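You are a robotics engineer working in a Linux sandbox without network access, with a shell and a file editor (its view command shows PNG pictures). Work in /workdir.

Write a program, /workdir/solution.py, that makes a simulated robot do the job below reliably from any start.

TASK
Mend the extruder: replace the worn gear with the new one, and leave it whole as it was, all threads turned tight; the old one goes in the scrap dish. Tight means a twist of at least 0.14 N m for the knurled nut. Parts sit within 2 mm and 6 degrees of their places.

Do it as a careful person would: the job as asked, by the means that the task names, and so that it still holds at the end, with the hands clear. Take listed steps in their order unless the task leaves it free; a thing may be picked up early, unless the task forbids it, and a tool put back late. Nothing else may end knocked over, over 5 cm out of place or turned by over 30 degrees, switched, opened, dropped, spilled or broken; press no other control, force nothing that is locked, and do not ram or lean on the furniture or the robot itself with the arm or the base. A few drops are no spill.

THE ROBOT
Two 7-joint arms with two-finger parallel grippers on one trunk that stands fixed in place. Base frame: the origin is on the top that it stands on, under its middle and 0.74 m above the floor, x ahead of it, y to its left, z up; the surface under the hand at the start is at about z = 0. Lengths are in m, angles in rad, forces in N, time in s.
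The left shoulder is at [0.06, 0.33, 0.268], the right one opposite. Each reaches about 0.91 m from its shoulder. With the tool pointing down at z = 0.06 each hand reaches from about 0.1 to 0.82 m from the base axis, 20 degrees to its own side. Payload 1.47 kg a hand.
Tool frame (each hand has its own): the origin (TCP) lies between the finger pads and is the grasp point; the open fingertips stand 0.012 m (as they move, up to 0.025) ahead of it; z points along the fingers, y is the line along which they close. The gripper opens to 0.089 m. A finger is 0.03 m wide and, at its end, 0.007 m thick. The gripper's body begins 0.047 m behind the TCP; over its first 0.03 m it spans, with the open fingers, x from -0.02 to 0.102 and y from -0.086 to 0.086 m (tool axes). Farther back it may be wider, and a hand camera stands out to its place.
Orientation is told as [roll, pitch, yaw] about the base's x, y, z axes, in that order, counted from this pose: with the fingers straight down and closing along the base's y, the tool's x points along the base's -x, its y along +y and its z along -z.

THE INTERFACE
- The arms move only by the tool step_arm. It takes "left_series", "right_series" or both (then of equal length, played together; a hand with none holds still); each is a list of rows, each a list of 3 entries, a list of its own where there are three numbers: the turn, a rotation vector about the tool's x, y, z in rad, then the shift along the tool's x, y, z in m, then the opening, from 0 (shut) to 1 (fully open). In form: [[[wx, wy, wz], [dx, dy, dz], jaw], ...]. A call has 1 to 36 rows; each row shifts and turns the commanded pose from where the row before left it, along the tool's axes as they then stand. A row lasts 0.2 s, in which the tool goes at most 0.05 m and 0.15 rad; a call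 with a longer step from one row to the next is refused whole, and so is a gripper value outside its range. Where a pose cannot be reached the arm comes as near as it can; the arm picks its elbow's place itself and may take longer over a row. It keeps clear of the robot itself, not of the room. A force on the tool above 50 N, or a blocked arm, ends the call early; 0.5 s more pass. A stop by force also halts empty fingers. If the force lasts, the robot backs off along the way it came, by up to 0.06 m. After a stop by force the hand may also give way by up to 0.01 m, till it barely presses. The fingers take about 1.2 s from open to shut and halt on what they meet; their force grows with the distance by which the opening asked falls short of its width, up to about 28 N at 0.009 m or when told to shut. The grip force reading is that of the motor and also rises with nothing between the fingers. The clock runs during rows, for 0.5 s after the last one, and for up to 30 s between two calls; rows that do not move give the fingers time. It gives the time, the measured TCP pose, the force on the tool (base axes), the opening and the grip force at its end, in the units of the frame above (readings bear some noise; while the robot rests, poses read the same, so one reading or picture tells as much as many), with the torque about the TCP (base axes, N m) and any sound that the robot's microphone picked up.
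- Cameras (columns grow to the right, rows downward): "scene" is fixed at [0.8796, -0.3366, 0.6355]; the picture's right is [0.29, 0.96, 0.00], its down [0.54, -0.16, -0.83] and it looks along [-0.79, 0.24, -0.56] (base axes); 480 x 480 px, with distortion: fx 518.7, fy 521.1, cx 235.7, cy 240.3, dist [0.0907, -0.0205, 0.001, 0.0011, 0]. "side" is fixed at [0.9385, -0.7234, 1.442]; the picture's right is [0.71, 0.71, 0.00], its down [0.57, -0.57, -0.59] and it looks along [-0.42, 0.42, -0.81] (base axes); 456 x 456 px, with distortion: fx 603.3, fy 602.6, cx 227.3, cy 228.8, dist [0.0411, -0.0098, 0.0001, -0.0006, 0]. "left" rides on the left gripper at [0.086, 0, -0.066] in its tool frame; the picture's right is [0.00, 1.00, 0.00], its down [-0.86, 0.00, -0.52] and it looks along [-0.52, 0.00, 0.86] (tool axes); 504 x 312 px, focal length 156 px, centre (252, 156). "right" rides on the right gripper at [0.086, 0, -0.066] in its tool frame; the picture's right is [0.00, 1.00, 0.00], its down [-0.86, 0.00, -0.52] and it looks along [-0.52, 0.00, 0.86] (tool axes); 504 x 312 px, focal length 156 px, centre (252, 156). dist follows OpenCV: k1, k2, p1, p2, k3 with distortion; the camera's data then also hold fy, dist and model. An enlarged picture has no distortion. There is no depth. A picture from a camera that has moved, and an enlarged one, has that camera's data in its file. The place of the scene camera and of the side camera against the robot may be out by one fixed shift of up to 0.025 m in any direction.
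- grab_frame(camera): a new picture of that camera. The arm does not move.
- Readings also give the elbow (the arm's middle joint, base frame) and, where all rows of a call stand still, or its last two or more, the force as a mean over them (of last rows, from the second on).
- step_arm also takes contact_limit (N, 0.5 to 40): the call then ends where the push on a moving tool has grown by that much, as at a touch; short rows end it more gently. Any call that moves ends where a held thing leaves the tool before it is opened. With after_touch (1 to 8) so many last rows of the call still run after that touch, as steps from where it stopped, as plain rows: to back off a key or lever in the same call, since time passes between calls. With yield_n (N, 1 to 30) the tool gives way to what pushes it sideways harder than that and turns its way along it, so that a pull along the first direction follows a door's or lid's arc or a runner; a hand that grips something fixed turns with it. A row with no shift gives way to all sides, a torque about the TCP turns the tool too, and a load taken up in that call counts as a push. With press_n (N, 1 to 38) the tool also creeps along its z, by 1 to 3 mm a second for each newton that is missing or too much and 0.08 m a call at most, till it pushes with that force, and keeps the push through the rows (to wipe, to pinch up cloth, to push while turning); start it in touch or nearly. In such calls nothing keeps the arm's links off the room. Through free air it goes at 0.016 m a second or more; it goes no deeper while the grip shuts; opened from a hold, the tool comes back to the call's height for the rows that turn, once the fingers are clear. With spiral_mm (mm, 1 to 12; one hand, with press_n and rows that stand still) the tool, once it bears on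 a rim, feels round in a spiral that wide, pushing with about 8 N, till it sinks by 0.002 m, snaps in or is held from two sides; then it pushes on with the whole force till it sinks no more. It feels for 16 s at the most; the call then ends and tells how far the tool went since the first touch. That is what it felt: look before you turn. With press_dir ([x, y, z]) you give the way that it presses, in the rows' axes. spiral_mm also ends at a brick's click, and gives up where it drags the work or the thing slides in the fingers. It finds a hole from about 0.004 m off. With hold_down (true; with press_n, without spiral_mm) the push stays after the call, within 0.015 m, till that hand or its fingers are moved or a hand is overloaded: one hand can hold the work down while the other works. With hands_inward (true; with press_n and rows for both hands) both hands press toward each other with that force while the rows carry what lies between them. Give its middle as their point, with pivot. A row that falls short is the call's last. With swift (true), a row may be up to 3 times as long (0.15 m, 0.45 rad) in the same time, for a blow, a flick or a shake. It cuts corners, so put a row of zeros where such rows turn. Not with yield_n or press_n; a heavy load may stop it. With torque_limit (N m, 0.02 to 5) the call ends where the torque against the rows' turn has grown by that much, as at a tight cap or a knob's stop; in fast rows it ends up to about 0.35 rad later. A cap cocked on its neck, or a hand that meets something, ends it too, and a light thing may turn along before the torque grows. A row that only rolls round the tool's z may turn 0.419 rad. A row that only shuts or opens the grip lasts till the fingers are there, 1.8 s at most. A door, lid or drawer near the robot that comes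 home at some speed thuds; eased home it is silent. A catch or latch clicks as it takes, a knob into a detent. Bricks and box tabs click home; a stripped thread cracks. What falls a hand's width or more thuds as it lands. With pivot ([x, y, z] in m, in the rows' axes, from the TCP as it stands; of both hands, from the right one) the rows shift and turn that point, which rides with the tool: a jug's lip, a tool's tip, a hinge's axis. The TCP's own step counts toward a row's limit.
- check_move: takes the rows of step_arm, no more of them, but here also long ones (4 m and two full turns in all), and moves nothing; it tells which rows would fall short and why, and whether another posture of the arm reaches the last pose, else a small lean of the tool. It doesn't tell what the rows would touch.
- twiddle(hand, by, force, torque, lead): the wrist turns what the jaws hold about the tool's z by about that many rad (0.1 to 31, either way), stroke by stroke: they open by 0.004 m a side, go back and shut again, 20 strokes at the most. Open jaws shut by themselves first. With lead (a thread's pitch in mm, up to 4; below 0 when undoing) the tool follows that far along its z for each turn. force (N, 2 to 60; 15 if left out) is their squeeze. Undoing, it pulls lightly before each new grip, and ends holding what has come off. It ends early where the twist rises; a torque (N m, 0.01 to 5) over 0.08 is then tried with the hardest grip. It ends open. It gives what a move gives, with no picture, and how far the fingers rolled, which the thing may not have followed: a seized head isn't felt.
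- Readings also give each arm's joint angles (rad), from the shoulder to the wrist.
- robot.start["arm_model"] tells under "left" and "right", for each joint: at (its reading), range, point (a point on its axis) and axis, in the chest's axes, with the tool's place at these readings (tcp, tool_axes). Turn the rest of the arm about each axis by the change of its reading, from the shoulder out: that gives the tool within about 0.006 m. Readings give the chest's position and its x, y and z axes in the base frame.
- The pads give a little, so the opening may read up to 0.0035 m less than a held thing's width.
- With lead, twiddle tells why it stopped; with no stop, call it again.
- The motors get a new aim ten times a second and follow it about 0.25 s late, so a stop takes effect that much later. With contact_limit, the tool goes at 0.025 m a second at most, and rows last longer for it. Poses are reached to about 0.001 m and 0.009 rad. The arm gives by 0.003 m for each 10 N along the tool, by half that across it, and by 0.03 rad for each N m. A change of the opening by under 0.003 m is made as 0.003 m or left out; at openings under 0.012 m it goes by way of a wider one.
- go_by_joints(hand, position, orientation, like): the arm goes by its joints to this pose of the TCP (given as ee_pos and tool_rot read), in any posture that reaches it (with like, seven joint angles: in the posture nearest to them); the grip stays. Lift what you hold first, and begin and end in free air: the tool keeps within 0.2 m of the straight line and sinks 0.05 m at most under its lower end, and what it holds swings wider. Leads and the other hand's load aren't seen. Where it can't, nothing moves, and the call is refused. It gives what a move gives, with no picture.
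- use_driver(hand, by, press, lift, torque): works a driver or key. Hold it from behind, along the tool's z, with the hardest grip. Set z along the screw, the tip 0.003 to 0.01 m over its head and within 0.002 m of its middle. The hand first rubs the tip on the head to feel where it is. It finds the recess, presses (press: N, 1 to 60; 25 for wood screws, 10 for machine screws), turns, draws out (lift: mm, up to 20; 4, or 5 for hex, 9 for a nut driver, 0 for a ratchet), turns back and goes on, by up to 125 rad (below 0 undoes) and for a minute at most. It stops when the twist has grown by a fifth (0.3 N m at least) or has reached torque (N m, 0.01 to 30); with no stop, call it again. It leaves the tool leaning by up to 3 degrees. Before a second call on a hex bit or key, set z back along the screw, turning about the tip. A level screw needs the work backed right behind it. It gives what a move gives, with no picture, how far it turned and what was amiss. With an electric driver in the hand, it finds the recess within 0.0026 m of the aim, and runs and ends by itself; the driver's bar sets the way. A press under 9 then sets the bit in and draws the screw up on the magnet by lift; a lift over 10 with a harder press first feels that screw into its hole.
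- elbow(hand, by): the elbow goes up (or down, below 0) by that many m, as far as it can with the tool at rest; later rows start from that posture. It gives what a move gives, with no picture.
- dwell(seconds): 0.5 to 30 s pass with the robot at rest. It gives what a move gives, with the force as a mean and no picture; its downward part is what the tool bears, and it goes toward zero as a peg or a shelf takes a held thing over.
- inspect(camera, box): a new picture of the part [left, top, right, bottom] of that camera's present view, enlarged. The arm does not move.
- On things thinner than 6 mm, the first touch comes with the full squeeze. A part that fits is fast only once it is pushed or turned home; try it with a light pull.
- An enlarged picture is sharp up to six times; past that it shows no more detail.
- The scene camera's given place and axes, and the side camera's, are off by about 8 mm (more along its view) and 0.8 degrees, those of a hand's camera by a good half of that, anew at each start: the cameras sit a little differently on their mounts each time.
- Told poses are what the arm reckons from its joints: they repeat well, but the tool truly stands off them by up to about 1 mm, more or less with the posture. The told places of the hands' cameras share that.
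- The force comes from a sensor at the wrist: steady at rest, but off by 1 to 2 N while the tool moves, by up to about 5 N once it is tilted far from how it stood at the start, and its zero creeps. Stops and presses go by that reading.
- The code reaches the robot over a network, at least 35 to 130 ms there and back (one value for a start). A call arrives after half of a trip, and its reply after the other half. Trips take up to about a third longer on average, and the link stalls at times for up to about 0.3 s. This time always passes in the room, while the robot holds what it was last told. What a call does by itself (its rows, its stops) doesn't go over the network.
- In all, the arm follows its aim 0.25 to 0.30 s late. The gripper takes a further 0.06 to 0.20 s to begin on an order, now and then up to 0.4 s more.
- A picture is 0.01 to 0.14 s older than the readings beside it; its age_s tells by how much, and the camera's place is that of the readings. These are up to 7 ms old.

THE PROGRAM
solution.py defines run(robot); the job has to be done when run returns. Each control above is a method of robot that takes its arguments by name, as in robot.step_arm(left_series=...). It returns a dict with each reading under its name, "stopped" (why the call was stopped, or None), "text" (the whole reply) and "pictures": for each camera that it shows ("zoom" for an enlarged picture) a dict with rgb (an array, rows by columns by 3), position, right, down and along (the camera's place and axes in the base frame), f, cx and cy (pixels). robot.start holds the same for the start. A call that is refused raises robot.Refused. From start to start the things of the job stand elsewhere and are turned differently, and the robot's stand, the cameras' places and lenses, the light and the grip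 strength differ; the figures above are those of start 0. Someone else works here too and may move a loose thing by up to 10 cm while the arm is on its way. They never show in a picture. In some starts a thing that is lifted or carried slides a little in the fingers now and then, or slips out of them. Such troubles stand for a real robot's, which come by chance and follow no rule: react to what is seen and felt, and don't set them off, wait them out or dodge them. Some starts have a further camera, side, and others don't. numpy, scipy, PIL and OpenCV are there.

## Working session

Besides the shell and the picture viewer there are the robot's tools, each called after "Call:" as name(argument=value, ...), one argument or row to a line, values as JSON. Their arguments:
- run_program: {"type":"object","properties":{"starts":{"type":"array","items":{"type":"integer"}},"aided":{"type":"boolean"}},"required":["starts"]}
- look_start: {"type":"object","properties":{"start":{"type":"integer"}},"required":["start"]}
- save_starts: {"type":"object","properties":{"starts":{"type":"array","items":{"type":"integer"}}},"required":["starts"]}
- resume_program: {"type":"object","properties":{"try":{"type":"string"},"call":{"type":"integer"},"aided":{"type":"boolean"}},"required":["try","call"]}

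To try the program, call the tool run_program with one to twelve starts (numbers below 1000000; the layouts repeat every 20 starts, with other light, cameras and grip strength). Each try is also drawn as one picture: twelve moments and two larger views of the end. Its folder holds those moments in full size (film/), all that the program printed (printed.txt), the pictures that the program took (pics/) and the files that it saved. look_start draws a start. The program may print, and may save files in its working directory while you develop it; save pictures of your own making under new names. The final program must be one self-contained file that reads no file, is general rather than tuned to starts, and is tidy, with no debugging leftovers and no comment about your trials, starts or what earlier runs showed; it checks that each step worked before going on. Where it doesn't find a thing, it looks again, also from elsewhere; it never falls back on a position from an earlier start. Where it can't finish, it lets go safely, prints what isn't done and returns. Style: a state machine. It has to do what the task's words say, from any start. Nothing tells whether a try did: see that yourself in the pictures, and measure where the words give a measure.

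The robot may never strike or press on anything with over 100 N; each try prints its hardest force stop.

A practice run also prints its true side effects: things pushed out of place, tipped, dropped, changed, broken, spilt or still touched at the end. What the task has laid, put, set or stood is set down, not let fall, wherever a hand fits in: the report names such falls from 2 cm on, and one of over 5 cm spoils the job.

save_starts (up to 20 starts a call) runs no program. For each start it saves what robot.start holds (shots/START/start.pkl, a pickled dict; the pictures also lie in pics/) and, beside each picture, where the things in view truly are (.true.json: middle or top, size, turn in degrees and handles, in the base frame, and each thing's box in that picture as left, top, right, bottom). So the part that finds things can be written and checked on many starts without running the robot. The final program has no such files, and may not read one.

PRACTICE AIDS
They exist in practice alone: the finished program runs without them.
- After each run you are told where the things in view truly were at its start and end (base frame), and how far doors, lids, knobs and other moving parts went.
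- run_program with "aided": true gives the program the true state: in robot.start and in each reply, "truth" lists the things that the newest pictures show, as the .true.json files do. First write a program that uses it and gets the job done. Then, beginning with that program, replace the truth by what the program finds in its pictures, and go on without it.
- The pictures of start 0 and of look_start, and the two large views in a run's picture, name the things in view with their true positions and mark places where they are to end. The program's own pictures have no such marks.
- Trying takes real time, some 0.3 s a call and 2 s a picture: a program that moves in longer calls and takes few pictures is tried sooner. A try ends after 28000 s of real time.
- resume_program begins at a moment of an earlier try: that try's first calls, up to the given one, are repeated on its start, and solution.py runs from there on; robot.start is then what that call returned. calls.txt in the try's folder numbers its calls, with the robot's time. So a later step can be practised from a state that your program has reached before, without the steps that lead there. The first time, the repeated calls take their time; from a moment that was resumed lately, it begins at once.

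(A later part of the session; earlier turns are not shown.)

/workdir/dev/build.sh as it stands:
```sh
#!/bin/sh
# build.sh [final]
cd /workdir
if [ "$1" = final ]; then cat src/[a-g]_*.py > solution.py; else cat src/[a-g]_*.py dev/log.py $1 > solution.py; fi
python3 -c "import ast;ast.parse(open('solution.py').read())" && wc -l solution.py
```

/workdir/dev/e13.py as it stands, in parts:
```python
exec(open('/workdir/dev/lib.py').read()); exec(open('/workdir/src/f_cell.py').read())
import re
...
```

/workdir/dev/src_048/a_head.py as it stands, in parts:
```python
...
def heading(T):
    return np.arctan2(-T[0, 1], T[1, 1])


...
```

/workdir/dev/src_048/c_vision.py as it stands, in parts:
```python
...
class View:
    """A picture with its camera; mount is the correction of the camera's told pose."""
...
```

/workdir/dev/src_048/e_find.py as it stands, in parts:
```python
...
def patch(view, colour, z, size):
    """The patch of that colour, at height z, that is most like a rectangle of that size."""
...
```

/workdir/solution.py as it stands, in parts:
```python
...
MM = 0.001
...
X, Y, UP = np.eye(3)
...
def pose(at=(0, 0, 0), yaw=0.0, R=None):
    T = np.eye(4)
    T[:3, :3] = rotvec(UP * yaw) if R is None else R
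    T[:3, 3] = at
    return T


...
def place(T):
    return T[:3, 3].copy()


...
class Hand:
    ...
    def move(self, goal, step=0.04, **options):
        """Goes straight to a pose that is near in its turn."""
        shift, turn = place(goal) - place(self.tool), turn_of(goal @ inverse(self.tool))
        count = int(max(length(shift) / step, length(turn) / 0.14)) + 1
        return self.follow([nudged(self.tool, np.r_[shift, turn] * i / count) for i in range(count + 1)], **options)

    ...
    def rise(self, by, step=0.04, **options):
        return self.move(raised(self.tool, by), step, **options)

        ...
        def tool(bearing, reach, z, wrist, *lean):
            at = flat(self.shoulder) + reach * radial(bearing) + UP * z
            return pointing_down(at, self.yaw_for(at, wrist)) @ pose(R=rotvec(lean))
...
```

```bash
cd /workdir && awk '$2>=456 && $2<=473' runs/048_start65/calls.txt | cut -c1-200; sed -n 323,400p runs/048_start65/log.txt | sed 's/  */ /g' | cut -c1-150 | grep -v "^ *[0-9.]* STATE"
```

```text
315 456.4 s step_arm
316 458.7 s step_arm
317 462.8 s step_arm
318 465.4 s step_arm
319 470.4 s step_arm
320 472.4 s step_arm
 480.6 . l [ 360.7 -250.6 144.1] y1.04 wr-0.86 q3 0.41 ex0.20 F [-0.6 -0.1 -0.3] Tz 0.02 w 0.008 
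 480.6 detect COVER v84 q0.19 [ 357.52 -234.81 10.04] yaw 59.5 tilt [11.1 -0.1]
 480.6 accept cover v84 False q0.19 [ 357.52 -234.81 10.04] yaw 59.5 tilt [11.1 -0.1]
 480.6 HUNT cover [ 0.3603 -0.2507 0.0125]
 483.3 . l [ 360.1 -251.2 200.1] y2.06 wr0.09 q3 0.24 ex0.18 F [-0.7 -0.1 -0.2] Tz 0.01 w 0.008 
 483.3 detect COVER v86 q0.75 [ 327.83 -194.22 12.38] yaw 59.4 tilt [ 18.2 -11.4]
 483.3 accept cover v86 True q0.75 [ 327.83 -194.22 12.38] yaw 59.4 tilt [ 18.2 -11.4]
 488.2 . l [ 326.7 -193.9 145.8] y1.03 wr-0.85 q3 0.44 ex0.18 F [-0.7 0. 0.2] Tz 0.02 w 0.008 
 488.2 accept cover v87 True q0.96 [ 327.76 -194.88 12.65] yaw 59.5 tilt [15.1 -9.1]
 490.0 . l [ 326.8 -194. 145.6] y1.04 wr-0.85 q3 0.44 ex0.18 F [-0.6 0. 0.2] Tz 0.02 w 0.06 
 491.1 . l [ 336.3 -200.7 144.4] y1.04 wr-0.93 q3 0.44 ex0.21 F [-1.3 0.1 0.2] Tz 0.0 w 0.06 
 495.2 . l [ 337.4 -200.2 69.3] y1.04 wr-0.93 q3 0.42 ex0.23 F [-1.8 0.9 1.6] Tz 0.0 w 0.06 stopped in row 10 (left hand): FORCE 
 495.2 TROUBLE fit_cover Trouble('the hand met something on its way down')
 496.2 . l [ 337.4 -200.2 69.2] y1.04 wr-0.93 q3 0.42 ex0.23 F [-1.4 0.3 0.4] Tz 0.0 w 0.068 
 500.1 . l [ 336.4 -200.3 145.1] y1.04 wr-0.93 q3 0.45 ex0.22 F [-1.7 0.2 0.3] Tz -0.01 w 0.068 
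 501.1 . l [ 328.2 -194.3 145. ] y1.04 wr-0.85 q3 0.44 ex0.18 F [-0.1 -0.4 -0.3] Tz 0.01 w 0.068 
 501.1 accept cover v88 True q0.97 [ 327.86 -194.72 12.93] yaw 59.5 tilt [15.1 -9.1]
 503.1 . l [ 327.9 -195. 145.2] y1.04 wr-0.85 q3 0.44 ex0.18 F [-0.1 -0.3 0. ] Tz 0.01 w 0.0 
 506.1 . l [ 334.6 -196.1 145.2] y-0.26 wr-2.19 q3 0.71 ex0.24 F [-1.8 0.6 0. ] Tz 0.03 w 0.0 
 510.3 . l [ 335.8 -196.4 56.1] y-0.27 wr-2.20 q3 0.67 ex0.26 F [-1.3 0.4 0.3] Tz 0.02 w 0.0 
 513.1 . l [ 335.7 -196.5 37.9] y-0.26 wr-2.19 q3 0.65 ex0.26 F [-1.1 0.9 0.7] Tz 0.03 w 0.0 stopped in row 11 (left hand): FORCE 
 518.1 . l [ 334.7 -261.7 27.2] y-0.26 wr-2.19 q3 0.61 ex0.24 F [-1.7 0.7 1.1] Tz 0.02 w 0.0 
 520.2 . l [ 333.9 -262.4 57.5] y-0.26 wr-2.18 q3 0.62 ex0.24 F [-1.4 0.3 0.2] Tz 0.02 w 0.0 
 520.2 TROUBLE fit_cover Trouble('the cover lay hemmed in')
 521.7 . l [ 333.9 -262.3 57.3] y-0.26 wr-2.18 q3 0.62 ex0.24 F [-1.4 0.2 0.1] Tz 0.01 w 0.008 
 525.9 . l [ 334.3 -262.7 145.4] y-0.26 wr-2.18 q3 0.63 ex0.23 F [-1.1 0.1 -0.1] Tz 0.01 w 0.008 
 529.0 . l [ 328.2 -259.2 145.4] y1.04 wr-0.82 q3 0.38 ex0.19 F [-0.4 -0.3 0.1] Tz 0.01 w 0.008 
 529.0 detect COVER v89 q0.18 [ 338.43 -268.32 13.94] yaw 57.0 tilt [ 18.4 -10.5]
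 529.0 accept cover v89 False q0.18 [ 338.43 -268.32 13.94] yaw 57.0 tilt [ 18.4 -10.5]
 529.0 HUNT cover [ 0.3279 -0.2597 0.0129]
 531.5 . l [ 327.2 -260.3 198.8] y2.00 wr0.08 q3 0.23 ex0.17 F [-0.4 -0.1 -0.3] Tz 0.01 w 0.008 
 531.5 detect COVER v91 q0.95 [ 326.62 -200.21 14.43] yaw 57.5 tilt [15.5 -9.2]
 531.5 accept cover v91 True q0.95 [ 326.62 -200.21 14.43] yaw 57.5 tilt [15.5 -9.2]
 540.0 . l [ 326.2 -199.8 144.6] y1.01 wr-0.89 q3 0.41 ex0.18 F [-0.4 -0.3 -0.2] Tz 0.01 w 0.008 
 540.0 accept cover v92 True q0.95 [ 326.69 -199.88 12.88] yaw 57.5 tilt [14.7 -9.6]
 541.7 . l [ 326.1 -200.3 145.1] y1.01 wr-0.88 q3 0.41 ex0.18 F [-0.5 -0.1 -0.2] Tz 0.01 w 0.0604 
 542.8 . l [ 334.6 -205.6 145. ] y1.01 wr-0.97 q3 0.41 ex0.21 F [-1.4 0.3 0. ] Tz 0.0 w 0.0604 
 547.2 . l [ 335.6 -205.5 59.5] y1.01 wr-0.97 q3 0.39 ex0.22 F [-1.1 0.3 0.1] Tz 0.0 w 0.06 stopped in row 10 (left hand): FORCE 
 547.2 TROUBLE fit_cover Trouble('the hand met something on its way down')
 548.4 . l [ 335.8 -205.6 59.3] y1.01 wr-0.97 q3 0.39 ex0.22 F [ 0.2 -0.8 -0.3] Tz -0.04 w 0.068 
 552.6 . l [ 335.2 -205.5 144.4] y1.01 wr-0.96 q3 0.42 ex0.21 F [-1. 0. 0.2] Tz 0.0 w 0.0683 
 553.7 . l [ 327.4 -199.7 145.8] y1.00 wr-0.89 q3 0.41 ex0.18 F [-0.3 -0.5 -0.1] Tz 0.01 w 0.0683 
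 553.7 accept cover v93 True q0.96 [ 326.72 -199.22 12.7 ] yaw 57.4 tilt [14.7 -9.7]
 555.7 . l [ 326.9 -199.8 145.5] y1.00 wr-0.89 q3 0.42 ex0.18 F [-0.4 -0.6 0. ] Tz 0.01 w 0.0 
 558.3 . l [ 332.8 -206.9 145.7] y2.36 wr0.38 q3 0.19 ex0.16 F [-0.5 0. 0. ] Tz 0.01 w 0.0 
 562.5 . l [ 334.7 -205.8 57. ] y2.35 wr0.40 q3 0.17 ex0.18 F [-0.2 -0.3 -0.1] Tz 0.02 w 0.0 
 565.3 . l [ 334.1 -206.5 40.3] y2.36 wr0.41 q3 0.17 ex0.18 F [-0.4 -0.2 0.1] Tz 0.02 w 0.0 stopped in row 11 (left hand): FORCE 
 570.3 . l [ 351.5 -269.8 32. ] y2.36 wr0.41 q3 0.16 ex0.19 F [-0.4 1.1 3.1] Tz 0.01 w 0.0 
 572.3 . l [ 351.6 -269.6 60.9] y2.36 wr0.41 q3 0.17 ex0.19 F [-0.3 -0.1 -0.5] Tz 0.01 w 0.0 
 572.3 TROUBLE fit_cover Trouble('the cover lay hemmed in')
 573.5 . l [ 351.6 -269.5 60.5] y2.36 wr0.41 q3 0.17 ex0.19 F [-0.3 -0.2 -0.4] Tz 0.01 w 0.008 
 577.6 . l [ 351.1 -269.4 146. ] y2.36 wr0.40 q3 0.18 ex0.18 F [-0.5 0. -0.2] Tz 0.01 w 0.008 
 580.2 . l [ 344.2 -261.8 144.3] y1.00 wr-0.86 q3 0.42 ex0.20 F [-0.1 -0.4 -0.2] Tz 0.02 w 0.008 
 580.2 detect COVER v94 q0.47 [ 333.54 -245.04 7.56] yaw 50.6 tilt [13.3 -9.9]
 580.2 accept cover v94 False q0.47 [ 333.54 -245.04 7.56] yaw 50.6 tilt [13.3 -9.9]
 580.2 HUNT cover [ 0.3435 -0.262 0.0127]
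 582.9 . l [ 342.9 -262.4 200. ] y2.02 wr0.08 q3 0.26 ex0.18 F [-0.3 -0.2 -0.7] Tz 0.01 w 0.008 
 582.9 detect COVER v96 q0.94 [ 339.42 -236.22 6.23] yaw 50.5 tilt [-0.3 -0.4]
 582.9 accept cover v96 True q0.94 [ 339.42 -236.22 6.23] yaw 50.5 tilt [-0.3 -0.4]
 591.2 . l [ 337.8 -236.1 144.6] y0.89 wr-0.97 q3 0.46 ex0.20 F [-0.1 -0.1 -0.3] Tz 0.01 w 0.008 
 591.2 accept cover v97 True q0.96 [ 339.53 -236.41 6.26] yaw 50.7 tilt [-0.5 0.2]
 592.9 . l [ 338.1 -236.2 145. ] y0.89 wr-0.96 q3 0.46 ex0.20 F [-0.1 -0.1 -0.2] Tz 0.02 w 0.0604 
 593.8 . l [ 339.7 -236. 145.2] y0.89 wr-0.97 q3 0.46 ex0.20 F [-0.3 -0.1 -0.2] Tz 0.01 w 0.0604 
 598.3 . l [ 339.6 -237. 48. ] y0.88 wr-0.94 q3 0.42 ex0.21 F [-0.8 -0.2 -0.1] Tz 0.01 w 0.0604 
 600.0 . l [ 338.8 -236.2 22.9] y0.88 wr-0.93 q3 0.40 ex0.22 F [-0.3 0.2 0. ] Tz 0.01 w 0.0604 
 600.0 accept cover v98 True q0.93 [ 339.19 -236.49 6.8 ] yaw 50.7 tilt [-0. -0.2]
 602.1 . l [ 339.1 -236.3 23.4] y0.88 wr-0.92 q3 0.40 ex0.22 F [-0.3 -0.2 0. ] Tz 0.03 w 0.0461 
 604.1 . l [ 338.9 -236.8 44.1] y0.88 wr-0.93 q3 0.41 ex0.21 F [-0.5 -0.3 -1.1] Tz 0.01 w 0.0461 
 604.1 grip cover v99 True q0.92 [ -0.39 0.18 -16.85] yaw -0.1 tilt [ 0.1 -0.3] | at [ 339.06 -237.18 27.19]
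```

```bash
cd /workdir && cat > dev/x_rake.py <<'E'

def run(robot):
    h=Hand(robot,'left'); h.opening=0
    way=np.array([32.5,-56.3,0])*MM
    down=(h.tool[:3,:3].T@-UP).tolist()
    h.move(pose(way)@h.tool,3*MM,press_n=5,press_dir=down)
    print(place(h.tool),h.force,h.stopped)
    h.rise(0.03,5*MM)
E
cat src/[a-g]_*.py dev/x_rake.py > solution.py
```

```text
(no output)
```

Call:
resume_program(
  try="048_start65",
  call=318,
)

```text
start 65: the program ran to its end; ended at 473 s after 3 calls; force stops 0; side effects: none; picture: runs/050_start65/film.png
truly, at the start (base frame, m): extruder middle [0.262, -0.18, 0.045], turned 39.0 degrees; new gear middle [0.301, 0.043, 0.015], turned -18.0 degrees; extruder cover middle [0.265, -0.177, 0.08], turned 39.0 degrees; knurled nut middle [0.236, -0.2, 0.09], turned 39.0 degrees; knurled nut middle [0.293, -0.154, 0.09], turned 39.0 degrees; worn gear middle [0.269, -0.173, 0.067], turned 39.0 degrees; scrap dish top [0.212, 0.022, 0.01], turned 148.0 degrees; parts board middle [0.239, 0.011, 0.009], turned 114.0 degrees; scrap dish middle [0.212, 0.022, 0.017], turned -32.0 degrees
truly, at the end (base frame, m): extruder middle [0.262, -0.18, 0.045], turned 39.0 degrees; new gear middle [0.269, -0.173, 0.067], turned -22.0 degrees; extruder cover middle [0.348, -0.23, 0.004], turned 55.0 degrees; knurled nut middle [0.32, -0.066, 0.007], turned 72.0 degrees; knurled nut middle [0.364, -0.1, 0.007], turned -119.0 degrees; worn gear middle [0.213, 0.023, 0.019], turned 104.0 degrees; scrap dish top [0.212, 0.022, 0.01], turned 148.0 degrees; parts board middle [0.239, 0.011, 0.009], turned 114.0 degrees; scrap dish middle [0.212, 0.022, 0.017], turned -32.0 degrees
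[ 0.3656 -0.2607  0.0319] [-1.6  1.8  5.7] None
```

```bash
cd /workdir && dev/build.sh final && cp solution.py dev/final_v1.py && grep -n "open(\|pickle\|log(\|imwrite\|truth" solution.py; grep -n "print(" solution.py; grep -n "#" solution.py
```

```text
1619 solution.py
964:            tone = np.log(sample(cv2.GaussianBlur(view.rgb, (0, 0), 1), view.project(cells)) + 8)
965:            grey = (np.ptp(tone, axis=2) < 0.35) & (tone.min(2) > np.log(50))
1587:            print(f'{action.__name__}: {trouble}')
1589:            print(f'{action.__name__}: the pictures could not be evaluated ({error})')
1608:            print(lost)
1613:            print('The extruder is mended.')
1615:            print('Not done:', ', '.join(step.value for step in list(State)[list(State).index(state):-1]))
24:# ---------------------------------------------------------------- poses
90:# ---------------------------------------------------------------- the parts' edges
91:# An edge model takes the camera's place in the part's frame and gives points with their tangents.
217:# ---------------------------------------------------------------- fitting edges to pictures
370:# ---------------------------------------------------------------- the hand
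547:# ---------------------------------------------------------------- finding parts in pictures
714:# ---------------------------------------------------------------- looking for, taking and placing things
748:    # ---- moving
827:    # ---- looking
1027:    # ---- handling
1225:# ---------------------------------------------------------------- the job
1273:    # ---- getting ready
1347:    # ---- turning a nut
1480:    # ---- the cover and the gears
1580:    # ---- the state machine
```

Call:
run_program(
  starts=[60,61,64,67,68,69,70,73,74,75,76,77],
)

```text
start 60: the program ran to its end; ended at 716 s after 552 calls; force stops 0; side effects: none; picture: runs/051_start60/film.png
truly, at the start (base frame, m): extruder middle [0.271, -0.154, 0.045], turned 110.0 degrees; new gear middle [0.434, 0.092, 0.015], turned 76.0 degrees; extruder cover middle [0.269, -0.15, 0.08], turned 110.0 degrees; knurled nut middle [0.282, -0.185, 0.09], turned 110.0 degrees; knurled nut middle [0.256, -0.115, 0.09], turned 110.0 degrees; worn gear middle [0.267, -0.145, 0.067], turned 110.0 degrees; scrap dish top [0.332, 0.079, 0.01], turned 135.0 degrees; scrap dish middle [0.332, 0.079, 0.017], turned -45.0 degrees; parts board middle [0.409, 0.098, 0.009], turned 87.0 degrees
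truly, at the end (base frame, m): extruder middle [0.271, -0.15, 0.045], turned 109.0 degrees; new gear middle [0.267, -0.141, 0.067], turned 33.0 degrees; extruder cover middle [0.269, -0.146, 0.08], turned 109.0 degrees; knurled nut middle [0.281, -0.181, 0.09], turned 138.0 degrees; knurled nut middle [0.258, -0.111, 0.09], turned 27.0 degrees; worn gear middle [0.331, 0.08, 0.019], turned 176.0 degrees; scrap dish top [0.332, 0.079, 0.01], turned 135.0 degrees; scrap dish middle [0.332, 0.079, 0.017], turned -45.0 degrees; parts board middle [0.409, 0.098, 0.009], turned 87.0 degrees
The extruder is mended.

start 61: the program ran to its end; ended at 1208 s after 761 calls; force stops 0; side effects: none; picture: runs/051_start61/film.png
truly, at the start (base frame, m): extruder middle [0.214, -0.116, 0.045], turned 52.0 degrees; new gear middle [0.313, 0.089, 0.015], turned 116.0 degrees; extruder cover middle [0.217, -0.113, 0.08], turned 52.0 degrees; knurled nut middle [0.194, -0.142, 0.09], turned 52.0 degrees; knurled nut middle [0.239, -0.083, 0.09], turned 52.0 degrees; worn gear middle [0.22, -0.108, 0.067], turned 52.0 degrees; scrap dish top [0.242, 0.044, 0.01], turned -54.0 degrees; parts board middle [0.264, 0.064, 0.009], turned 116.0 degrees; scrap dish middle [0.242, 0.044, 0.017], turned 126.0 degrees
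truly, at the end (base frame, m): extruder middle [0.213, -0.114, 0.045], turned 50.0 degrees; new gear middle [0.22, -0.107, 0.067], turned -24.0 degrees; extruder cover middle [0.216, -0.111, 0.08], turned 50.0 degrees; knurled nut middle [0.192, -0.14, 0.09], turned 69.0 degrees; knurled nut middle [0.24, -0.083, 0.09], turned 130.0 degrees; worn gear middle [0.241, 0.044, 0.019], turned -177.0 degrees; scrap dish top [0.242, 0.044, 0.01], turned -54.0 degrees; scrap dish middle [0.242, 0.044, 0.017], turned 126.0 degrees; parts board middle [0.264, 0.064, 0.009], turned 116.0 degrees
scrap_gear: the worn gear did not lie well in the fingers
scrap_gear: the worn gear did not lie well in the fingers
scrap_gear: the worn gear did not lie well in the fingers
scrap_gear: the worn gear did not lie well in the fingers
scrap_gear: the worn gear did not lie well in the fingers
start_nut: the nut does not stand between the fingers
The extruder is mended.

start 64: the program ran to its end; ended at 800 s after 600 calls; force stops 0; side effects: none; picture: runs/051_start64/film.png
truly, at the start (base frame, m): extruder middle [0.362, -0.018, 0.045], turned 176.0 degrees; new gear middle [0.306, 0.195, 0.009], turned 108.0 degrees; extruder cover middle [0.358, -0.018, 0.08], turned 176.0 degrees; knurled nut middle [0.395, -0.021, 0.09], turned 176.0 degrees; knurled nut middle [0.322, -0.015, 0.09], turned 176.0 degrees; worn gear middle [0.352, -0.017, 0.067], turned 176.0 degrees; scrap dish top [0.196, 0.152, 0.01], turned -81.0 degrees; parts board middle [0.209, 0.195, 0.009], turned 135.0 degrees; scrap dish middle [0.196, 0.152, 0.017], turned 99.0 degrees
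truly, at the end (base frame, m): extruder middle [0.362, -0.02, 0.045], turned 176.0 degrees; new gear middle [0.352, -0.019, 0.067], turned 54.0 degrees; extruder cover middle [0.358, -0.019, 0.08], turned 176.0 degrees; knurled nut middle [0.395, -0.022, 0.09], turned -128.0 degrees; knurled nut middle [0.321, -0.017, 0.09], turned 3.0 degrees; worn gear middle [0.196, 0.152, 0.019], turned -137.0 degrees; scrap dish top [0.196, 0.153, 0.01], turned -81.0 degrees; scrap dish middle [0.196, 0.153, 0.017], turned 99.0 degrees; parts board middle [0.209, 0.195, 0.009], turned 135.0 degrees
start_nut: stopped in row 3 (right hand): the held thing left the tool; the commanded pose is now the measured one
start_nut: the nut did not lie well in the fingers
The extruder is mended.

start 67: the program ran to its end; ended at 712 s after 511 calls; force stops 0; side effects: none; picture: runs/051_start67/film.png
truly, at the start (base frame, m): extruder middle [0.423, -0.081, 0.045], turned 111.0 degrees; new gear middle [0.384, 0.174, 0.015], turned 91.0 degrees; extruder cover middle [0.421, -0.077, 0.08], turned 111.0 degrees; knurled nut middle [0.434, -0.112, 0.09], turned 111.0 degrees; knurled nut middle [0.408, -0.042, 0.09], turned 111.0 degrees; worn gear middle [0.419, -0.071, 0.067], turned 111.0 degrees; scrap dish top [0.238, 0.119, 0.01], turned -123.0 degrees; parts board middle [0.329, 0.174, 0.009], turned 91.0 degrees; scrap dish middle [0.238, 0.119, 0.017], turned 57.0 degrees
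truly, at the end (base frame, m): extruder middle [0.421, -0.081, 0.045], turned 112.0 degrees; new gear middle [0.417, -0.072, 0.067], turned 146.0 degrees; extruder cover middle [0.419, -0.078, 0.08], turned 112.0 degrees; knurled nut middle [0.433, -0.112, 0.09], turned 175.0 degrees; knurled nut middle [0.406, -0.043, 0.09], turned 132.0 degrees; worn gear middle [0.237, 0.117, 0.019], turned 108.0 degrees; scrap dish top [0.238, 0.119, 0.01], turned -123.0 degrees; scrap dish middle [0.238, 0.119, 0.017], turned 57.0 degrees; orange t-shirt middle [0.335, 0.566, 0.026], its own corners (two of the hem, then the upper outer ends) [[0.424, 0.519, 0.002], [0.307, 0.637, 0.002], [0.288, 0.615, 0.016], [0.358, 0.492, 0.001]], the middle of its top edge [0.227, 0.63, 0.008], 20% lying open; parts board middle [0.329, 0.174, 0.009], turned 91.0 degrees
The extruder is mended.

start 68: the program ran to its end; ended at 796 s after 598 calls; force stops 0; side effects: none; picture: runs/051_start68/film.png
truly, at the start (base frame, m): extruder middle [0.356, -0.181, 0.045], turned 61.0 degrees; new gear middle [0.444, 0.119, 0.015], turned -150.0 degrees; extruder cover middle [0.358, -0.177, 0.08], turned 61.0 degrees; knurled nut middle [0.34, -0.21, 0.09], turned 61.0 degrees; knurled nut middle [0.376, -0.145, 0.09], turned 61.0 degrees; worn gear middle [0.36, -0.172, 0.067], turned 61.0 degrees; scrap dish top [0.329, 0.038, 0.01], turned 84.0 degrees; parts board middle [0.361, 0.097, 0.009], turned 108.0 degrees; scrap dish middle [0.329, 0.038, 0.017], turned -96.0 degrees
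truly, at the end (base frame, m): extruder middle [0.354, -0.18, 0.045], turned 63.0 degrees; new gear middle [0.358, -0.171, 0.067], turned 125.0 degrees; extruder cover middle [0.356, -0.177, 0.08], turned 63.0 degrees; knurled nut middle [0.339, -0.21, 0.09], turned 171.0 degrees; knurled nut middle [0.372, -0.144, 0.09], turned 60.0 degrees; worn gear middle [0.327, 0.038, 0.019], turned 122.0 degrees; scrap dish top [0.329, 0.038, 0.01], turned 84.0 degrees; scrap dish middle [0.329, 0.038, 0.017], turned -96.0 degrees; parts board middle [0.361, 0.097, 0.009], turned 108.0 degrees
park_nut: stopped in row 29 (left hand): the held thing left the tool; the commanded pose is now the measured one
park_cover: the cover has slipped out
start_nut: the nut did not lie well in the fingers
The extruder is mended.

start 69: the program ran to its end; ended at 903 s after 597 calls; force stops 0; side effects: none; picture: runs/051_start69/film.png
truly, at the start (base frame, m): extruder middle [0.345, -0.126, 0.045], turned 106.0 degrees; new gear middle [0.474, 0.128, 0.015], turned -137.0 degrees; extruder cover middle [0.344, -0.122, 0.08], turned 106.0 degrees; knurled nut middle [0.354, -0.158, 0.09], turned 106.0 degrees; knurled nut middle [0.333, -0.087, 0.09], turned 106.0 degrees; worn gear middle [0.342, -0.116, 0.067], turned 106.0 degrees; scrap dish top [0.302, 0.133, 0.01], turned 97.0 degrees; scrap dish middle [0.302, 0.133, 0.017], turned -83.0 degrees; parts board middle [0.393, 0.165, 0.009], turned 83.0 degrees
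truly, at the end (base frame, m): extruder middle [0.344, -0.127, 0.045], turned 106.0 degrees; new gear middle [0.341, -0.118, 0.067], turned -82.0 degrees; extruder cover middle [0.343, -0.124, 0.08], turned 106.0 degrees; knurled nut middle [0.353, -0.159, 0.09], turned 171.0 degrees; knurled nut middle [0.332, -0.088, 0.09], turned 167.0 degrees; worn gear middle [0.301, 0.133, 0.019], turned 58.0 degrees; scrap dish top [0.302, 0.133, 0.01], turned 97.0 degrees; scrap dish middle [0.302, 0.133, 0.017], turned -83.0 degrees; orange t-shirt middle [0.385, 0.566, 0.026], its own corners (two of the hem, then the upper outer ends) [[0.474, 0.519, 0.002], [0.357, 0.637, 0.002], [0.338, 0.615, 0.016], [0.408, 0.492, 0.001]], the middle of its top edge [0.277, 0.63, 0.008], 20% lying open; parts board middle [0.393, 0.165, 0.009], turned 83.0 degrees
fit_cover: stopped in row 13 (right hand): the held thing left the tool; the commanded pose is now the measured one
fit_cover: the cover lay hemmed in
fit_cover: stopped in row 3 (right hand): the held thing left the tool; the commanded pose is now the measured one
fit_cover: the hand met something on its way down
fit_cover: the cover lay hemmed in
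The extruder is mended.

start 70: the program ran to its end; ended at 1123 s after 834 calls; force stops 0; side effects: none; picture: runs/051_start70/film.png
truly, at the start (base frame, m): extruder middle [0.4, -0.118, 0.045], turned 32.0 degrees; new gear middle [0.407, 0.12, 0.015], turned 144.0 degrees; extruder cover middle [0.403, -0.116, 0.08], turned 32.0 degrees; knurled nut middle [0.372, -0.136, 0.09], turned 32.0 degrees; knurled nut middle [0.435, -0.097, 0.09], turned 32.0 degrees; worn gear middle [0.408, -0.113, 0.067], turned 32.0 degrees; scrap dish top [0.282, 0.12, 0.009], turned 134.0 degrees; parts board middle [0.33, 0.077, 0.009], turned 118.0 degrees; scrap dish middle [0.282, 0.121, 0.016], turned -46.0 degrees
truly, at the end (base frame, m): extruder middle [0.405, -0.116, 0.045], turned 30.0 degrees; new gear middle [0.414, -0.111, 0.067], turned 118.0 degrees; extruder cover middle [0.409, -0.114, 0.08], turned 31.0 degrees; knurled nut middle [0.377, -0.133, 0.09], turned 98.0 degrees; knurled nut middle [0.441, -0.096, 0.09], turned 70.0 degrees; worn gear middle [0.279, 0.146, 0.015], turned 84.0 degrees; scrap dish top [0.284, 0.13, 0.008], turned 125.0 degrees; scrap dish middle [0.284, 0.13, 0.015], turned -55.0 degrees; parts board middle [0.33, 0.077, 0.009], turned 118.0 degrees; orange t-shirt middle [0.335, 0.516, 0.026], its own corners (two of the hem, then the upper outer ends) [[0.424, 0.469, 0.002], [0.307, 0.587, 0.002], [0.288, 0.565, 0.016], [0.358, 0.442, 0.001]], the middle of its top edge [0.227, 0.58, 0.008], 20% lying open
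fit_cover: stopped in row 3 (right hand): the held thing left the tool; the commanded pose is now the measured one
start_nut: the nut does not stand between the fingers
start_nut: stopped in row 9 (right hand): the held thing left the tool; the commanded pose is now the measured one
The extruder is mended.

start 73: the program ran to its end; ended at 752 s after 537 calls; force stops 0; side effects: none; picture: runs/051_start73/film.png
truly, at the start (base frame, m): extruder middle [0.246, -0.132, 0.045], turned 128.0 degrees; new gear middle [0.375, 0.055, 0.015], turned -104.0 degrees; extruder cover middle [0.244, -0.129, 0.08], turned 128.0 degrees; knurled nut middle [0.267, -0.158, 0.09], turned 128.0 degrees; knurled nut middle [0.221, -0.1, 0.09], turned 128.0 degrees; worn gear middle [0.24, -0.124, 0.067], turned 128.0 degrees; scrap dish top [0.316, 0.043, 0.01], turned 174.0 degrees; scrap dish middle [0.315, 0.043, 0.017], turned -6.0 degrees; parts board middle [0.308, 0.11, 0.009], turned 63.0 degrees
truly, at the end (base frame, m): extruder middle [0.242, -0.129, 0.045], turned 130.0 degrees; new gear middle [0.236, -0.122, 0.067], turned -147.0 degrees; extruder cover middle [0.24, -0.126, 0.08], turned 130.0 degrees; knurled nut middle [0.263, -0.155, 0.09], turned -57.0 degrees; knurled nut middle [0.216, -0.098, 0.09], turned -169.0 degrees; worn gear middle [0.279, 0.024, 0.015], turned 111.0 degrees; scrap dish top [0.292, 0.038, 0.008], turned 160.0 degrees; scrap dish middle [0.292, 0.038, 0.015], turned -20.0 degrees; parts board middle [0.308, 0.11, 0.009], turned 63.0 degrees
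start_nut: the nut does not stand between the fingers
The extruder is mended.

start 74: the program ran to its end; ended at 715 s after 530 calls; force stops 0; side effects: none; picture: runs/051_start74/film.png
truly, at the start (base frame, m): extruder middle [0.293, -0.171, 0.045], turned 118.0 degrees; new gear middle [0.452, 0.048, 0.015], turned -28.0 degrees; extruder cover middle [0.291, -0.167, 0.08], turned 118.0 degrees; knurled nut middle [0.309, -0.2, 0.09], turned 118.0 degrees; knurled nut middle [0.274, -0.134, 0.09], turned 118.0 degrees; worn gear middle [0.288, -0.162, 0.067], turned 118.0 degrees; scrap dish top [0.369, 0.057, 0.01], turned -116.0 degrees; parts board middle [0.41, 0.037, 0.009], turned 64.0 degrees; scrap dish middle [0.369, 0.057, 0.017], turned 64.0 degrees
truly, at the end (base frame, m): extruder middle [0.292, -0.168, 0.045], turned 116.0 degrees; new gear middle [0.288, -0.159, 0.067], turned -55.0 degrees; extruder cover middle [0.291, -0.165, 0.08], turned 116.0 degrees; knurled nut middle [0.307, -0.198, 0.09], turned 141.0 degrees; knurled nut middle [0.274, -0.131, 0.09], turned 109.0 degrees; worn gear middle [0.369, 0.056, 0.019], turned 106.0 degrees; scrap dish top [0.369, 0.057, 0.01], turned -116.0 degrees; scrap dish middle [0.369, 0.057, 0.017], turned 64.0 degrees; parts board middle [0.41, 0.037, 0.009], turned 64.0 degrees
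The extruder is mended.

start 75: the program ran to its end; ended at 713 s after 538 calls; force stops 0; side effects: none; picture: runs/051_start75/film.png
truly, at the start (base frame, m): extruder middle [0.318, -0.024, 0.045], turned 126.0 degrees; new gear middle [0.442, 0.235, 0.015], turned 157.0 degrees; extruder cover middle [0.315, -0.021, 0.08], turned 126.0 degrees; knurled nut middle [0.337, -0.051, 0.09], turned 126.0 degrees; knurled nut middle [0.294, 0.009, 0.09], turned 126.0 degrees; worn gear middle [0.312, -0.016, 0.067], turned 126.0 degrees; scrap dish top [0.326, 0.187, 0.01], turned -87.0 degrees; parts board middle [0.355, 0.213, 0.009], turned 75.0 degrees; scrap dish middle [0.326, 0.187, 0.017], turned 93.0 degrees
truly, at the end (base frame, m): extruder middle [0.317, -0.025, 0.045], turned 124.0 degrees; new gear middle [0.312, -0.017, 0.067], turned -137.0 degrees; extruder cover middle [0.315, -0.022, 0.08], turned 124.0 degrees; knurled nut middle [0.336, -0.053, 0.09], turned 152.0 degrees; knurled nut middle [0.294, 0.009, 0.09], turned 92.0 degrees; worn gear middle [0.324, 0.186, 0.019], turned 55.0 degrees; scrap dish top [0.326, 0.187, 0.01], turned -87.0 degrees; scrap dish middle [0.326, 0.187, 0.017], turned 93.0 degrees; parts board middle [0.355, 0.213, 0.009], turned 75.0 degrees; orange t-shirt middle [0.335, 0.616, 0.026], its own corners (two of the hem, then the upper outer ends) [[0.424, 0.569, 0.002], [0.307, 0.687, 0.002], [0.288, 0.665, 0.016], [0.358, 0.542, 0.001]], the middle of its top edge [0.227, 0.68, 0.008], 20% lying open
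park_cover: the cover has slipped out
The extruder is mended.

start 76: the program ran to its end; ended at 726 s after 563 calls; force stops 0; side effects: none; picture: runs/051_start76/film.png
truly, at the start (base frame, m): extruder middle [0.236, -0.144, 0.045], turned 88.0 degrees; new gear middle [0.31, 0.064, 0.015], turned -132.0 degrees; extruder cover middle [0.236, -0.14, 0.08], turned 88.0 degrees; knurled nut middle [0.234, -0.177, 0.09], turned 88.0 degrees; knurled nut middle [0.237, -0.103, 0.09], turned 88.0 degrees; worn gear middle [0.236, -0.134, 0.067], turned 88.0 degrees; scrap dish top [0.306, -0.024, 0.01], turned 1.0 degrees; scrap dish middle [0.306, -0.024, 0.017], turned -179.0 degrees; parts board middle [0.244, 0.033, 0.009], turned 84.0 degrees
truly, at the end (base frame, m): extruder middle [0.235, -0.144, 0.045], turned 89.0 degrees; new gear middle [0.235, -0.134, 0.067], turned -153.0 degrees; extruder cover middle [0.235, -0.14, 0.08], turned 89.0 degrees; knurled nut middle [0.234, -0.177, 0.09], turned -82.0 degrees; knurled nut middle [0.236, -0.103, 0.09], turned -157.0 degrees; worn gear middle [0.306, -0.025, 0.019], turned 130.0 degrees; scrap dish top [0.306, -0.024, 0.01], turned 1.0 degrees; scrap dish middle [0.306, -0.024, 0.017], turned -179.0 degrees; parts board middle [0.244, 0.033, 0.009], turned 84.0 degrees
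start_nut: the nut did not lie well in the fingers
The extruder is mended.

start 77: the program ran to its end; ended at 786 s after 555 calls; force stops 0; side effects: none; picture: runs/051_start77/film.png
truly, at the start (base frame, m): extruder middle [0.228, -0.143, 0.045], turned 48.0 degrees; new gear middle [0.443, 0.149, 0.015], turned 64.0 degrees; extruder cover middle [0.231, -0.14, 0.08], turned 48.0 degrees; knurled nut middle [0.206, -0.167, 0.09], turned 48.0 degrees; knurled nut middle [0.256, -0.112, 0.09], turned 48.0 degrees; worn gear middle [0.235, -0.135, 0.067], turned 48.0 degrees; scrap dish top [0.299, 0.131, 0.01], turned -122.0 degrees; scrap dish middle [0.299, 0.131, 0.017], turned 58.0 degrees; parts board middle [0.361, 0.155, 0.009], turned 77.0 degrees
truly, at the end (base frame, m): extruder middle [0.226, -0.141, 0.045], turned 47.0 degrees; new gear middle [0.232, -0.133, 0.067], turned -29.0 degrees; extruder cover middle [0.228, -0.137, 0.08], turned 47.0 degrees; knurled nut middle [0.203, -0.165, 0.09], turned 12.0 degrees; knurled nut middle [0.253, -0.111, 0.09], turned -11.0 degrees; worn gear middle [0.298, 0.13, 0.019], turned 113.0 degrees; scrap dish top [0.299, 0.131, 0.01], turned -122.0 degrees; scrap dish middle [0.299, 0.131, 0.017], turned 58.0 degrees; parts board middle [0.361, 0.155, 0.009], turned 77.0 degrees
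The extruder is mended.
```

View /workdir/runs/051_start73/film.png

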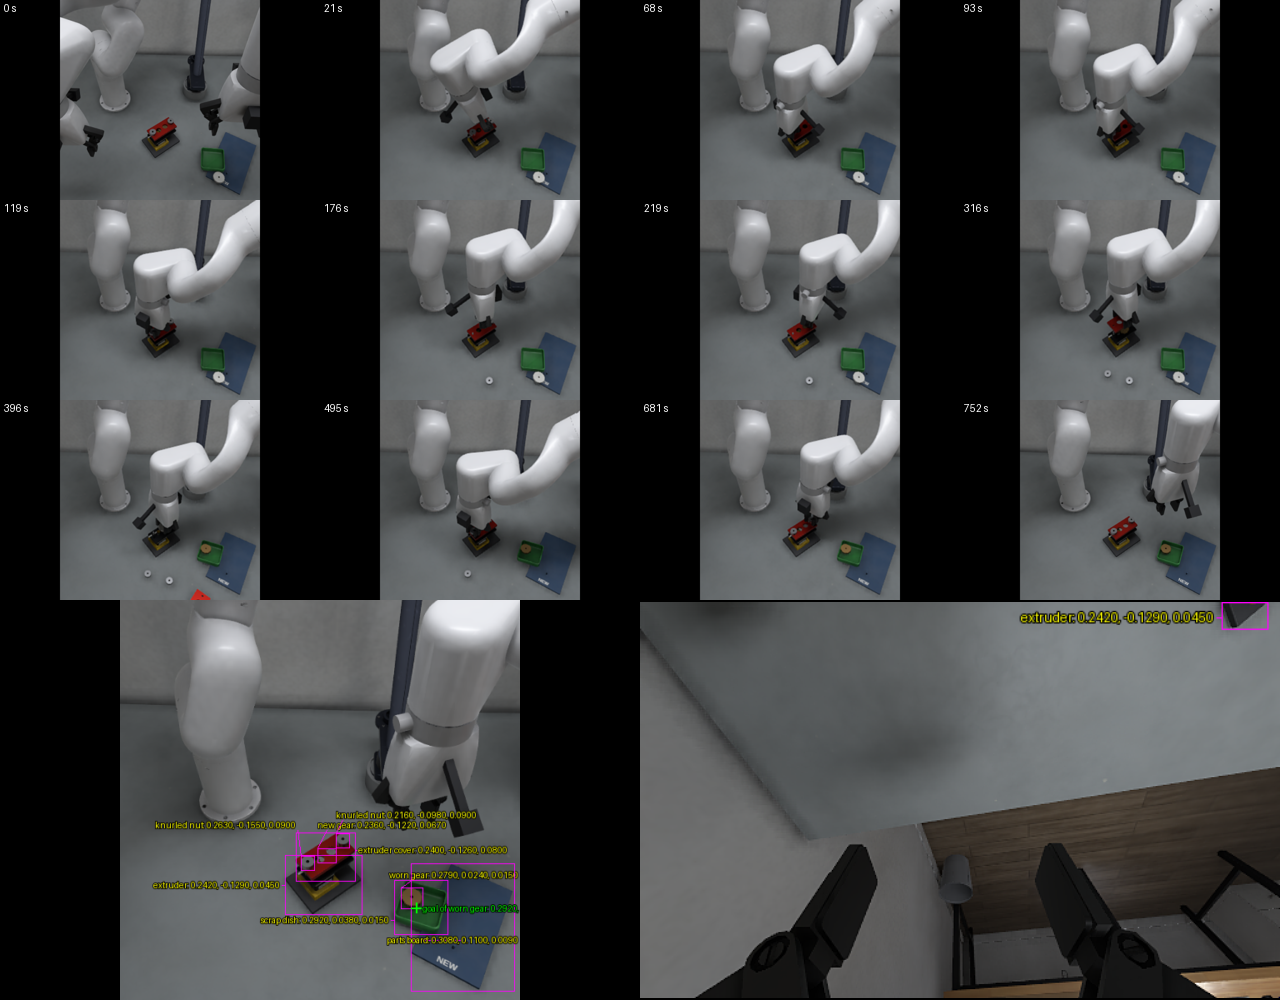

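View /workdir/runs/051_start70/film.png

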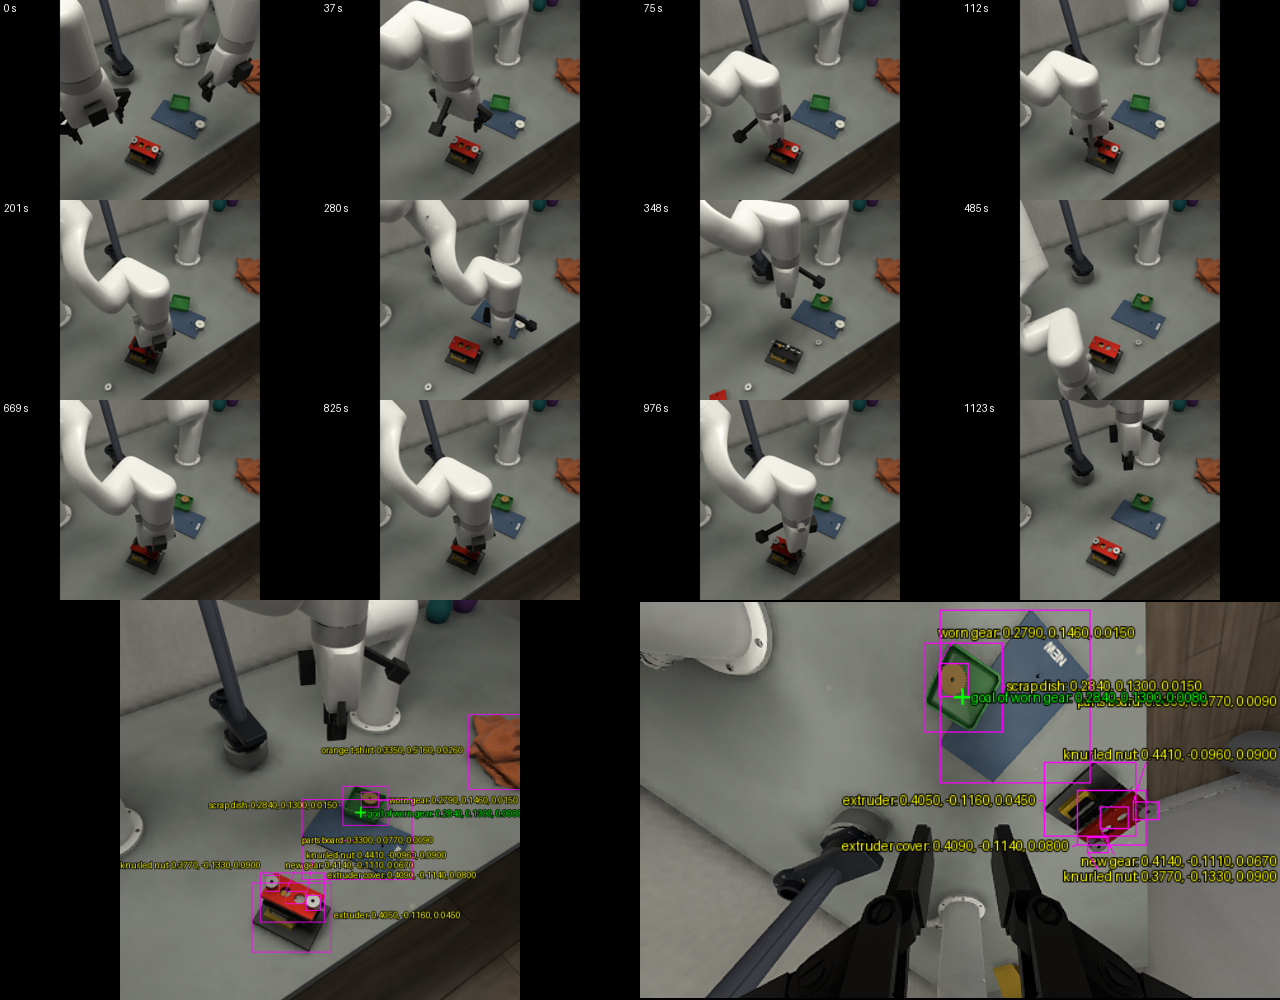

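```bash
cd /workdir; cat dev/dishdrift.py; ls runs/051_start73 runs/051_start73/film; ls runs/051_start73/pics | wc -l; ls runs/051_start73/pics | tail -20; cat dev/mont.py
```

```text
import re,sys,glob,numpy as np
for run in sorted(sum((glob.glob('runs/'+a) for a in sys.argv[1:]),[])):
    try: L=open(run+'/log.txt').read().split('\n')
    except: continue
    P=[]
    for l in L:
        m=re.search(r'^\s*([\d.]+)\s+patch green v([1-9]\d*) q([\d.]+) \[\s*([-\d.]+)\s+([-\d.]+)\s+([-\d.]+)\s*\] yaw ([-\d.]+)',l)
        if m and float(m.group(3))>.8 and int(m.group(2))>20: P.append(np.array(list(map(float,m.groups()))))
    if len(P)>2: print(run[5:],f'{np.hypot(*(P[-1]-P[1])[3:5]):.1f}mm/{(P[-1][6]-P[1][6]+45)%90-45:.0f}',end='; ')
runs/051_start73:
calls.txt
film
film.png
pics
printed.txt
solution.py

runs/051_start73/film:
00_0s.png
01_21s.png
02_68s.png
03_93s.png
04_119s.png
05_176s.png
06_219s.png
07_316s.png
08_396s.png
09_495s.png
10_681s.png
11_752s.png
274
550_zoom.json
550_zoom.png
558_zoom.json
558_zoom.png
567_zoom.json
567_zoom.png
574_zoom.json
574_zoom.png
576_zoom.json
576_zoom.png
578_zoom.json
578_zoom.png
580_zoom.json
580_zoom.png
582_left.json
582_left.png
583_zoom.json
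583_zoom.png
584_zoom.json
584_zoom.png
import sys,cv2,numpy as np
# mont.py out cols scale gamma files...
out,cols,sc,g=sys.argv[1],int(sys.argv[2]),float(sys.argv[3]),float(sys.argv[4])
ims=[]
for f in sys.argv[5:]:
    im=cv2.imread(f); im=(255*(im/255.)**g).astype(np.uint8)
    im=cv2.resize(im,None,fx=sc,fy=sc,interpolation=cv2.INTER_CUBIC if sc>=1 else cv2.INTER_AREA)
    cv2.putText(im,'/'.join(f.split('/')[-3:]).replace('runs/','').replace('pics/','')[:-4],(2,12),0,0.45,(0,255,255),1); ims.append(im)
h=max(i.shape[0] for i in ims); w=max(i.shape[1] for i in ims)
rows=(len(ims)+cols-1)//cols
M=np.zeros((rows*h,cols*w,3),np.uint8)
for k,i in enumerate(ims): M[k//cols*h:k//cols*h+i.shape[0],k%cols*w:k%cols*w+i.shape[1]]=i
cv2.imwrite(out,M)
```

```bash
cd /workdir && cat > dev/dishtrack.py <<'E'
import sys,glob,json,cv2,numpy as np,re
sys.path.insert(0,'/workdir/dev')
import importlib.util
spec=importlib.util.spec_from_file_location('S','/workdir/dev/final_v1.py'); S=importlib.util.module_from_spec(spec); spec.loader.exec_module(S)
run=sys.argv[1]
for f in sorted(glob.glob(f'/workdir/runs/{run}/pics/*.png')):
    j=json.load(open(f[:-3]+'json'))
    if len(sys.argv)>2: print(j); break
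    j['rgb']=cv2.imread(f)[:,:,::-1]
    try: v=S.View(j)
    except Exception as e: print(f,e); continue
    p=S.patch(v,'green',0.025,(0.075,0.075))
    if p.quality>0.75: print(f.split('/')[-1],j.get('clock'),round(p.quality,2),np.round(S.place(p.pose)*1000,1),round(np.degrees(S.heading(p.pose))%90,1))
E
python3 dev/dishtrack.py 051_start73 x; python3 dev/dishtrack.py 051_start73; python3 dev/dishtrack.py 051_start70;  python3 dev/dishdrift.py '043*' '047*' '048*'
```

```text
{'position': [0.3027, 0.0358, 0.3893], 'right': [0.001, 1.0, -0.0001], 'down': [0.8556, -0.0008, 0.5177], 'along': [0.5177, -0.0005, -0.8556], 'f': 155.6, 'cx': 252.0, 'cy': 156.0, 'age_s': 0.028}
000_left.png None 0.97 [320.4  42.1  25. ] 84.7
000_scene.png None 0.81 [335.4  42.8  25. ] 86.3
000_side.png None 0.82 [328.9  40.8  25. ] 81.8
001_left.png None 0.96 [320.5  42.1  25. ] 85.1
003_scene.png None 0.81 [335.1  42.9  25. ] 86.6
005_left.png None 0.96 [320.5  41.4  25. ] 84.7
006_side.png None 0.82 [328.8  40.8  25. ] 81.8
010_left.png None 0.78 [307.9  39.3  25. ] 87.0
011_zoom.png None 0.78 [307.9  39.5  25. ] 86.8
020_zoom.png None 0.83 [307.2  28.3  25. ] 87.9
035_left.png None 0.77 [312.8  39.1  25. ] 87.1
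037_left.png None 0.8 [308.7  39.7  25. ] 86.8
040_left.png None 0.91 [307.9  35.6  25. ] 85.9
042_zoom.png None 0.87 [306.3  25.5  25. ] 86.7
151_zoom.png None 0.82 [307.2  27.8  25. ] 87.3
264_zoom.png None 0.84 [299.1  28.6  25. ] 15.6
278_left.png None 0.97 [310.6  37.8  25. ] 85.0
279_zoom.png None 0.98 [310.8  37.8  25. ] 85.0
290_left.png None 0.98 [308.8  34.5  25. ] 82.3
291_zoom.png None 0.98 [308.7  34.3  25. ] 82.8
292_zoom.png None 0.98 [308.4  34.3  25. ] 82.7
294_zoom.png None 0.94 [307.1  38.9  25. ] 81.9
582_left.png None 0.97 [288.6  33.4  25. ] 71.2
583_zoom.png None 0.96 [288.4  33.4  25. ] 70.7
584_zoom.png None 0.97 [288.4  33.5  25. ] 70.8
000_right.png None 0.77 [275.1 125.8  25. ] 43.6
000_scene.png None 0.82 [267.3 134.8  25. ] 42.2
000_side.png None 0.83 [261.2 103.1  25. ] 43.8
002_right.png None 0.77 [275.3 126.2  25. ] 44.1
003_scene.png None 0.82 [267.2 134.6  25. ] 43.0
004_right.png None 0.77 [275.2 126.2  25. ] 43.8
006_side.png None 0.83 [261.2 103.1  25. ] 43.8
035_right.png None 0.8 [281.9 116.2  25. ] 45.2
037_right.png None 0.82 [286.  122.9  25. ] 42.8
260_right.png None 0.86 [285.3 127.2  25. ] 44.2
261_zoom.png None 0.87 [285.6 127.   25. ] 44.2
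272_right.png None 0.87 [284.  128.7  25. ] 41.1
273_zoom.png None 0.88 [284.3 128.7  25. ] 40.6
274_zoom.png None 0.88 [284.  128.8  25. ] 41.1
276_zoom.png None 0.88 [283.1 128.5  25. ] 39.8
277_zoom.png None 0.89 [282.9 128.9  25. ] 39.7
278_zoom.png None 0.9 [283.3 129.6  25. ] 39.5
280_zoom.png None 0.87 [286.7 133.4  25. ] 38.5
290_zoom.png None 0.79 [286.5 131.5  25. ] 36.5
291_zoom.png None 0.8 [287.1 132.1  25. ] 36.0
292_zoom.png None 0.79 [286.4 131.5  25. ] 36.0
293_zoom.png None 0.91 [291.8 135.3  25. ] 36.4
295_zoom.png None 0.77 [286.  132.1  25. ] 35.2
885_right.png None 0.88 [287.4 136.2  25. ] 35.1
886_zoom.png None 0.88 [287.5 136.   25. ] 35.1
887_zoom.png None 0.89 [287.6 136.   25. ] 35.0
043_start21 0.5mm/-0; 043_start25 0.1mm/-0; 043_start31 0.1mm/-0; 043_start32 0.1mm/-0; 043_start33 23.6mm/-14; 043_start34 0.2mm/0; 043_start35 0.3mm/-0; 043_start36 0.4mm/0; 043_start38 0.8mm/0; 043_start39 0.3mm/-0; 043_start44 0.4mm/0; 043_start49 0.1mm/0; 047_start40 0.4mm/-0; 047_start41 0.2mm/0; 047_start42 0.7mm/0; 047_start43 0.1mm/0; 047_start45 0.5mm/0; 047_start46 0.4mm/-0; 047_start47 0.3mm/-0; 047_start48 0.5mm/0; 047_start50 10.2mm/-10; 047_start51 0.4mm/-0; 047_start52 0.2mm/0; 047_start53 24.0mm/-14; 048_start54 0.4mm/0; 048_start55 0.4mm/0; 048_start56 0.1mm/0; 048_start57 0.4mm/0; 048_start58 0.3mm/0; 048_start59 0.1mm/-0; 048_start62 0.6mm/0; 048_start63 2.0mm/0; 048_start65 1.0mm/-0; 048_start66 0.8mm/0; 048_start71 0.2mm/0; 048_start72 0.2mm/0; 
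```

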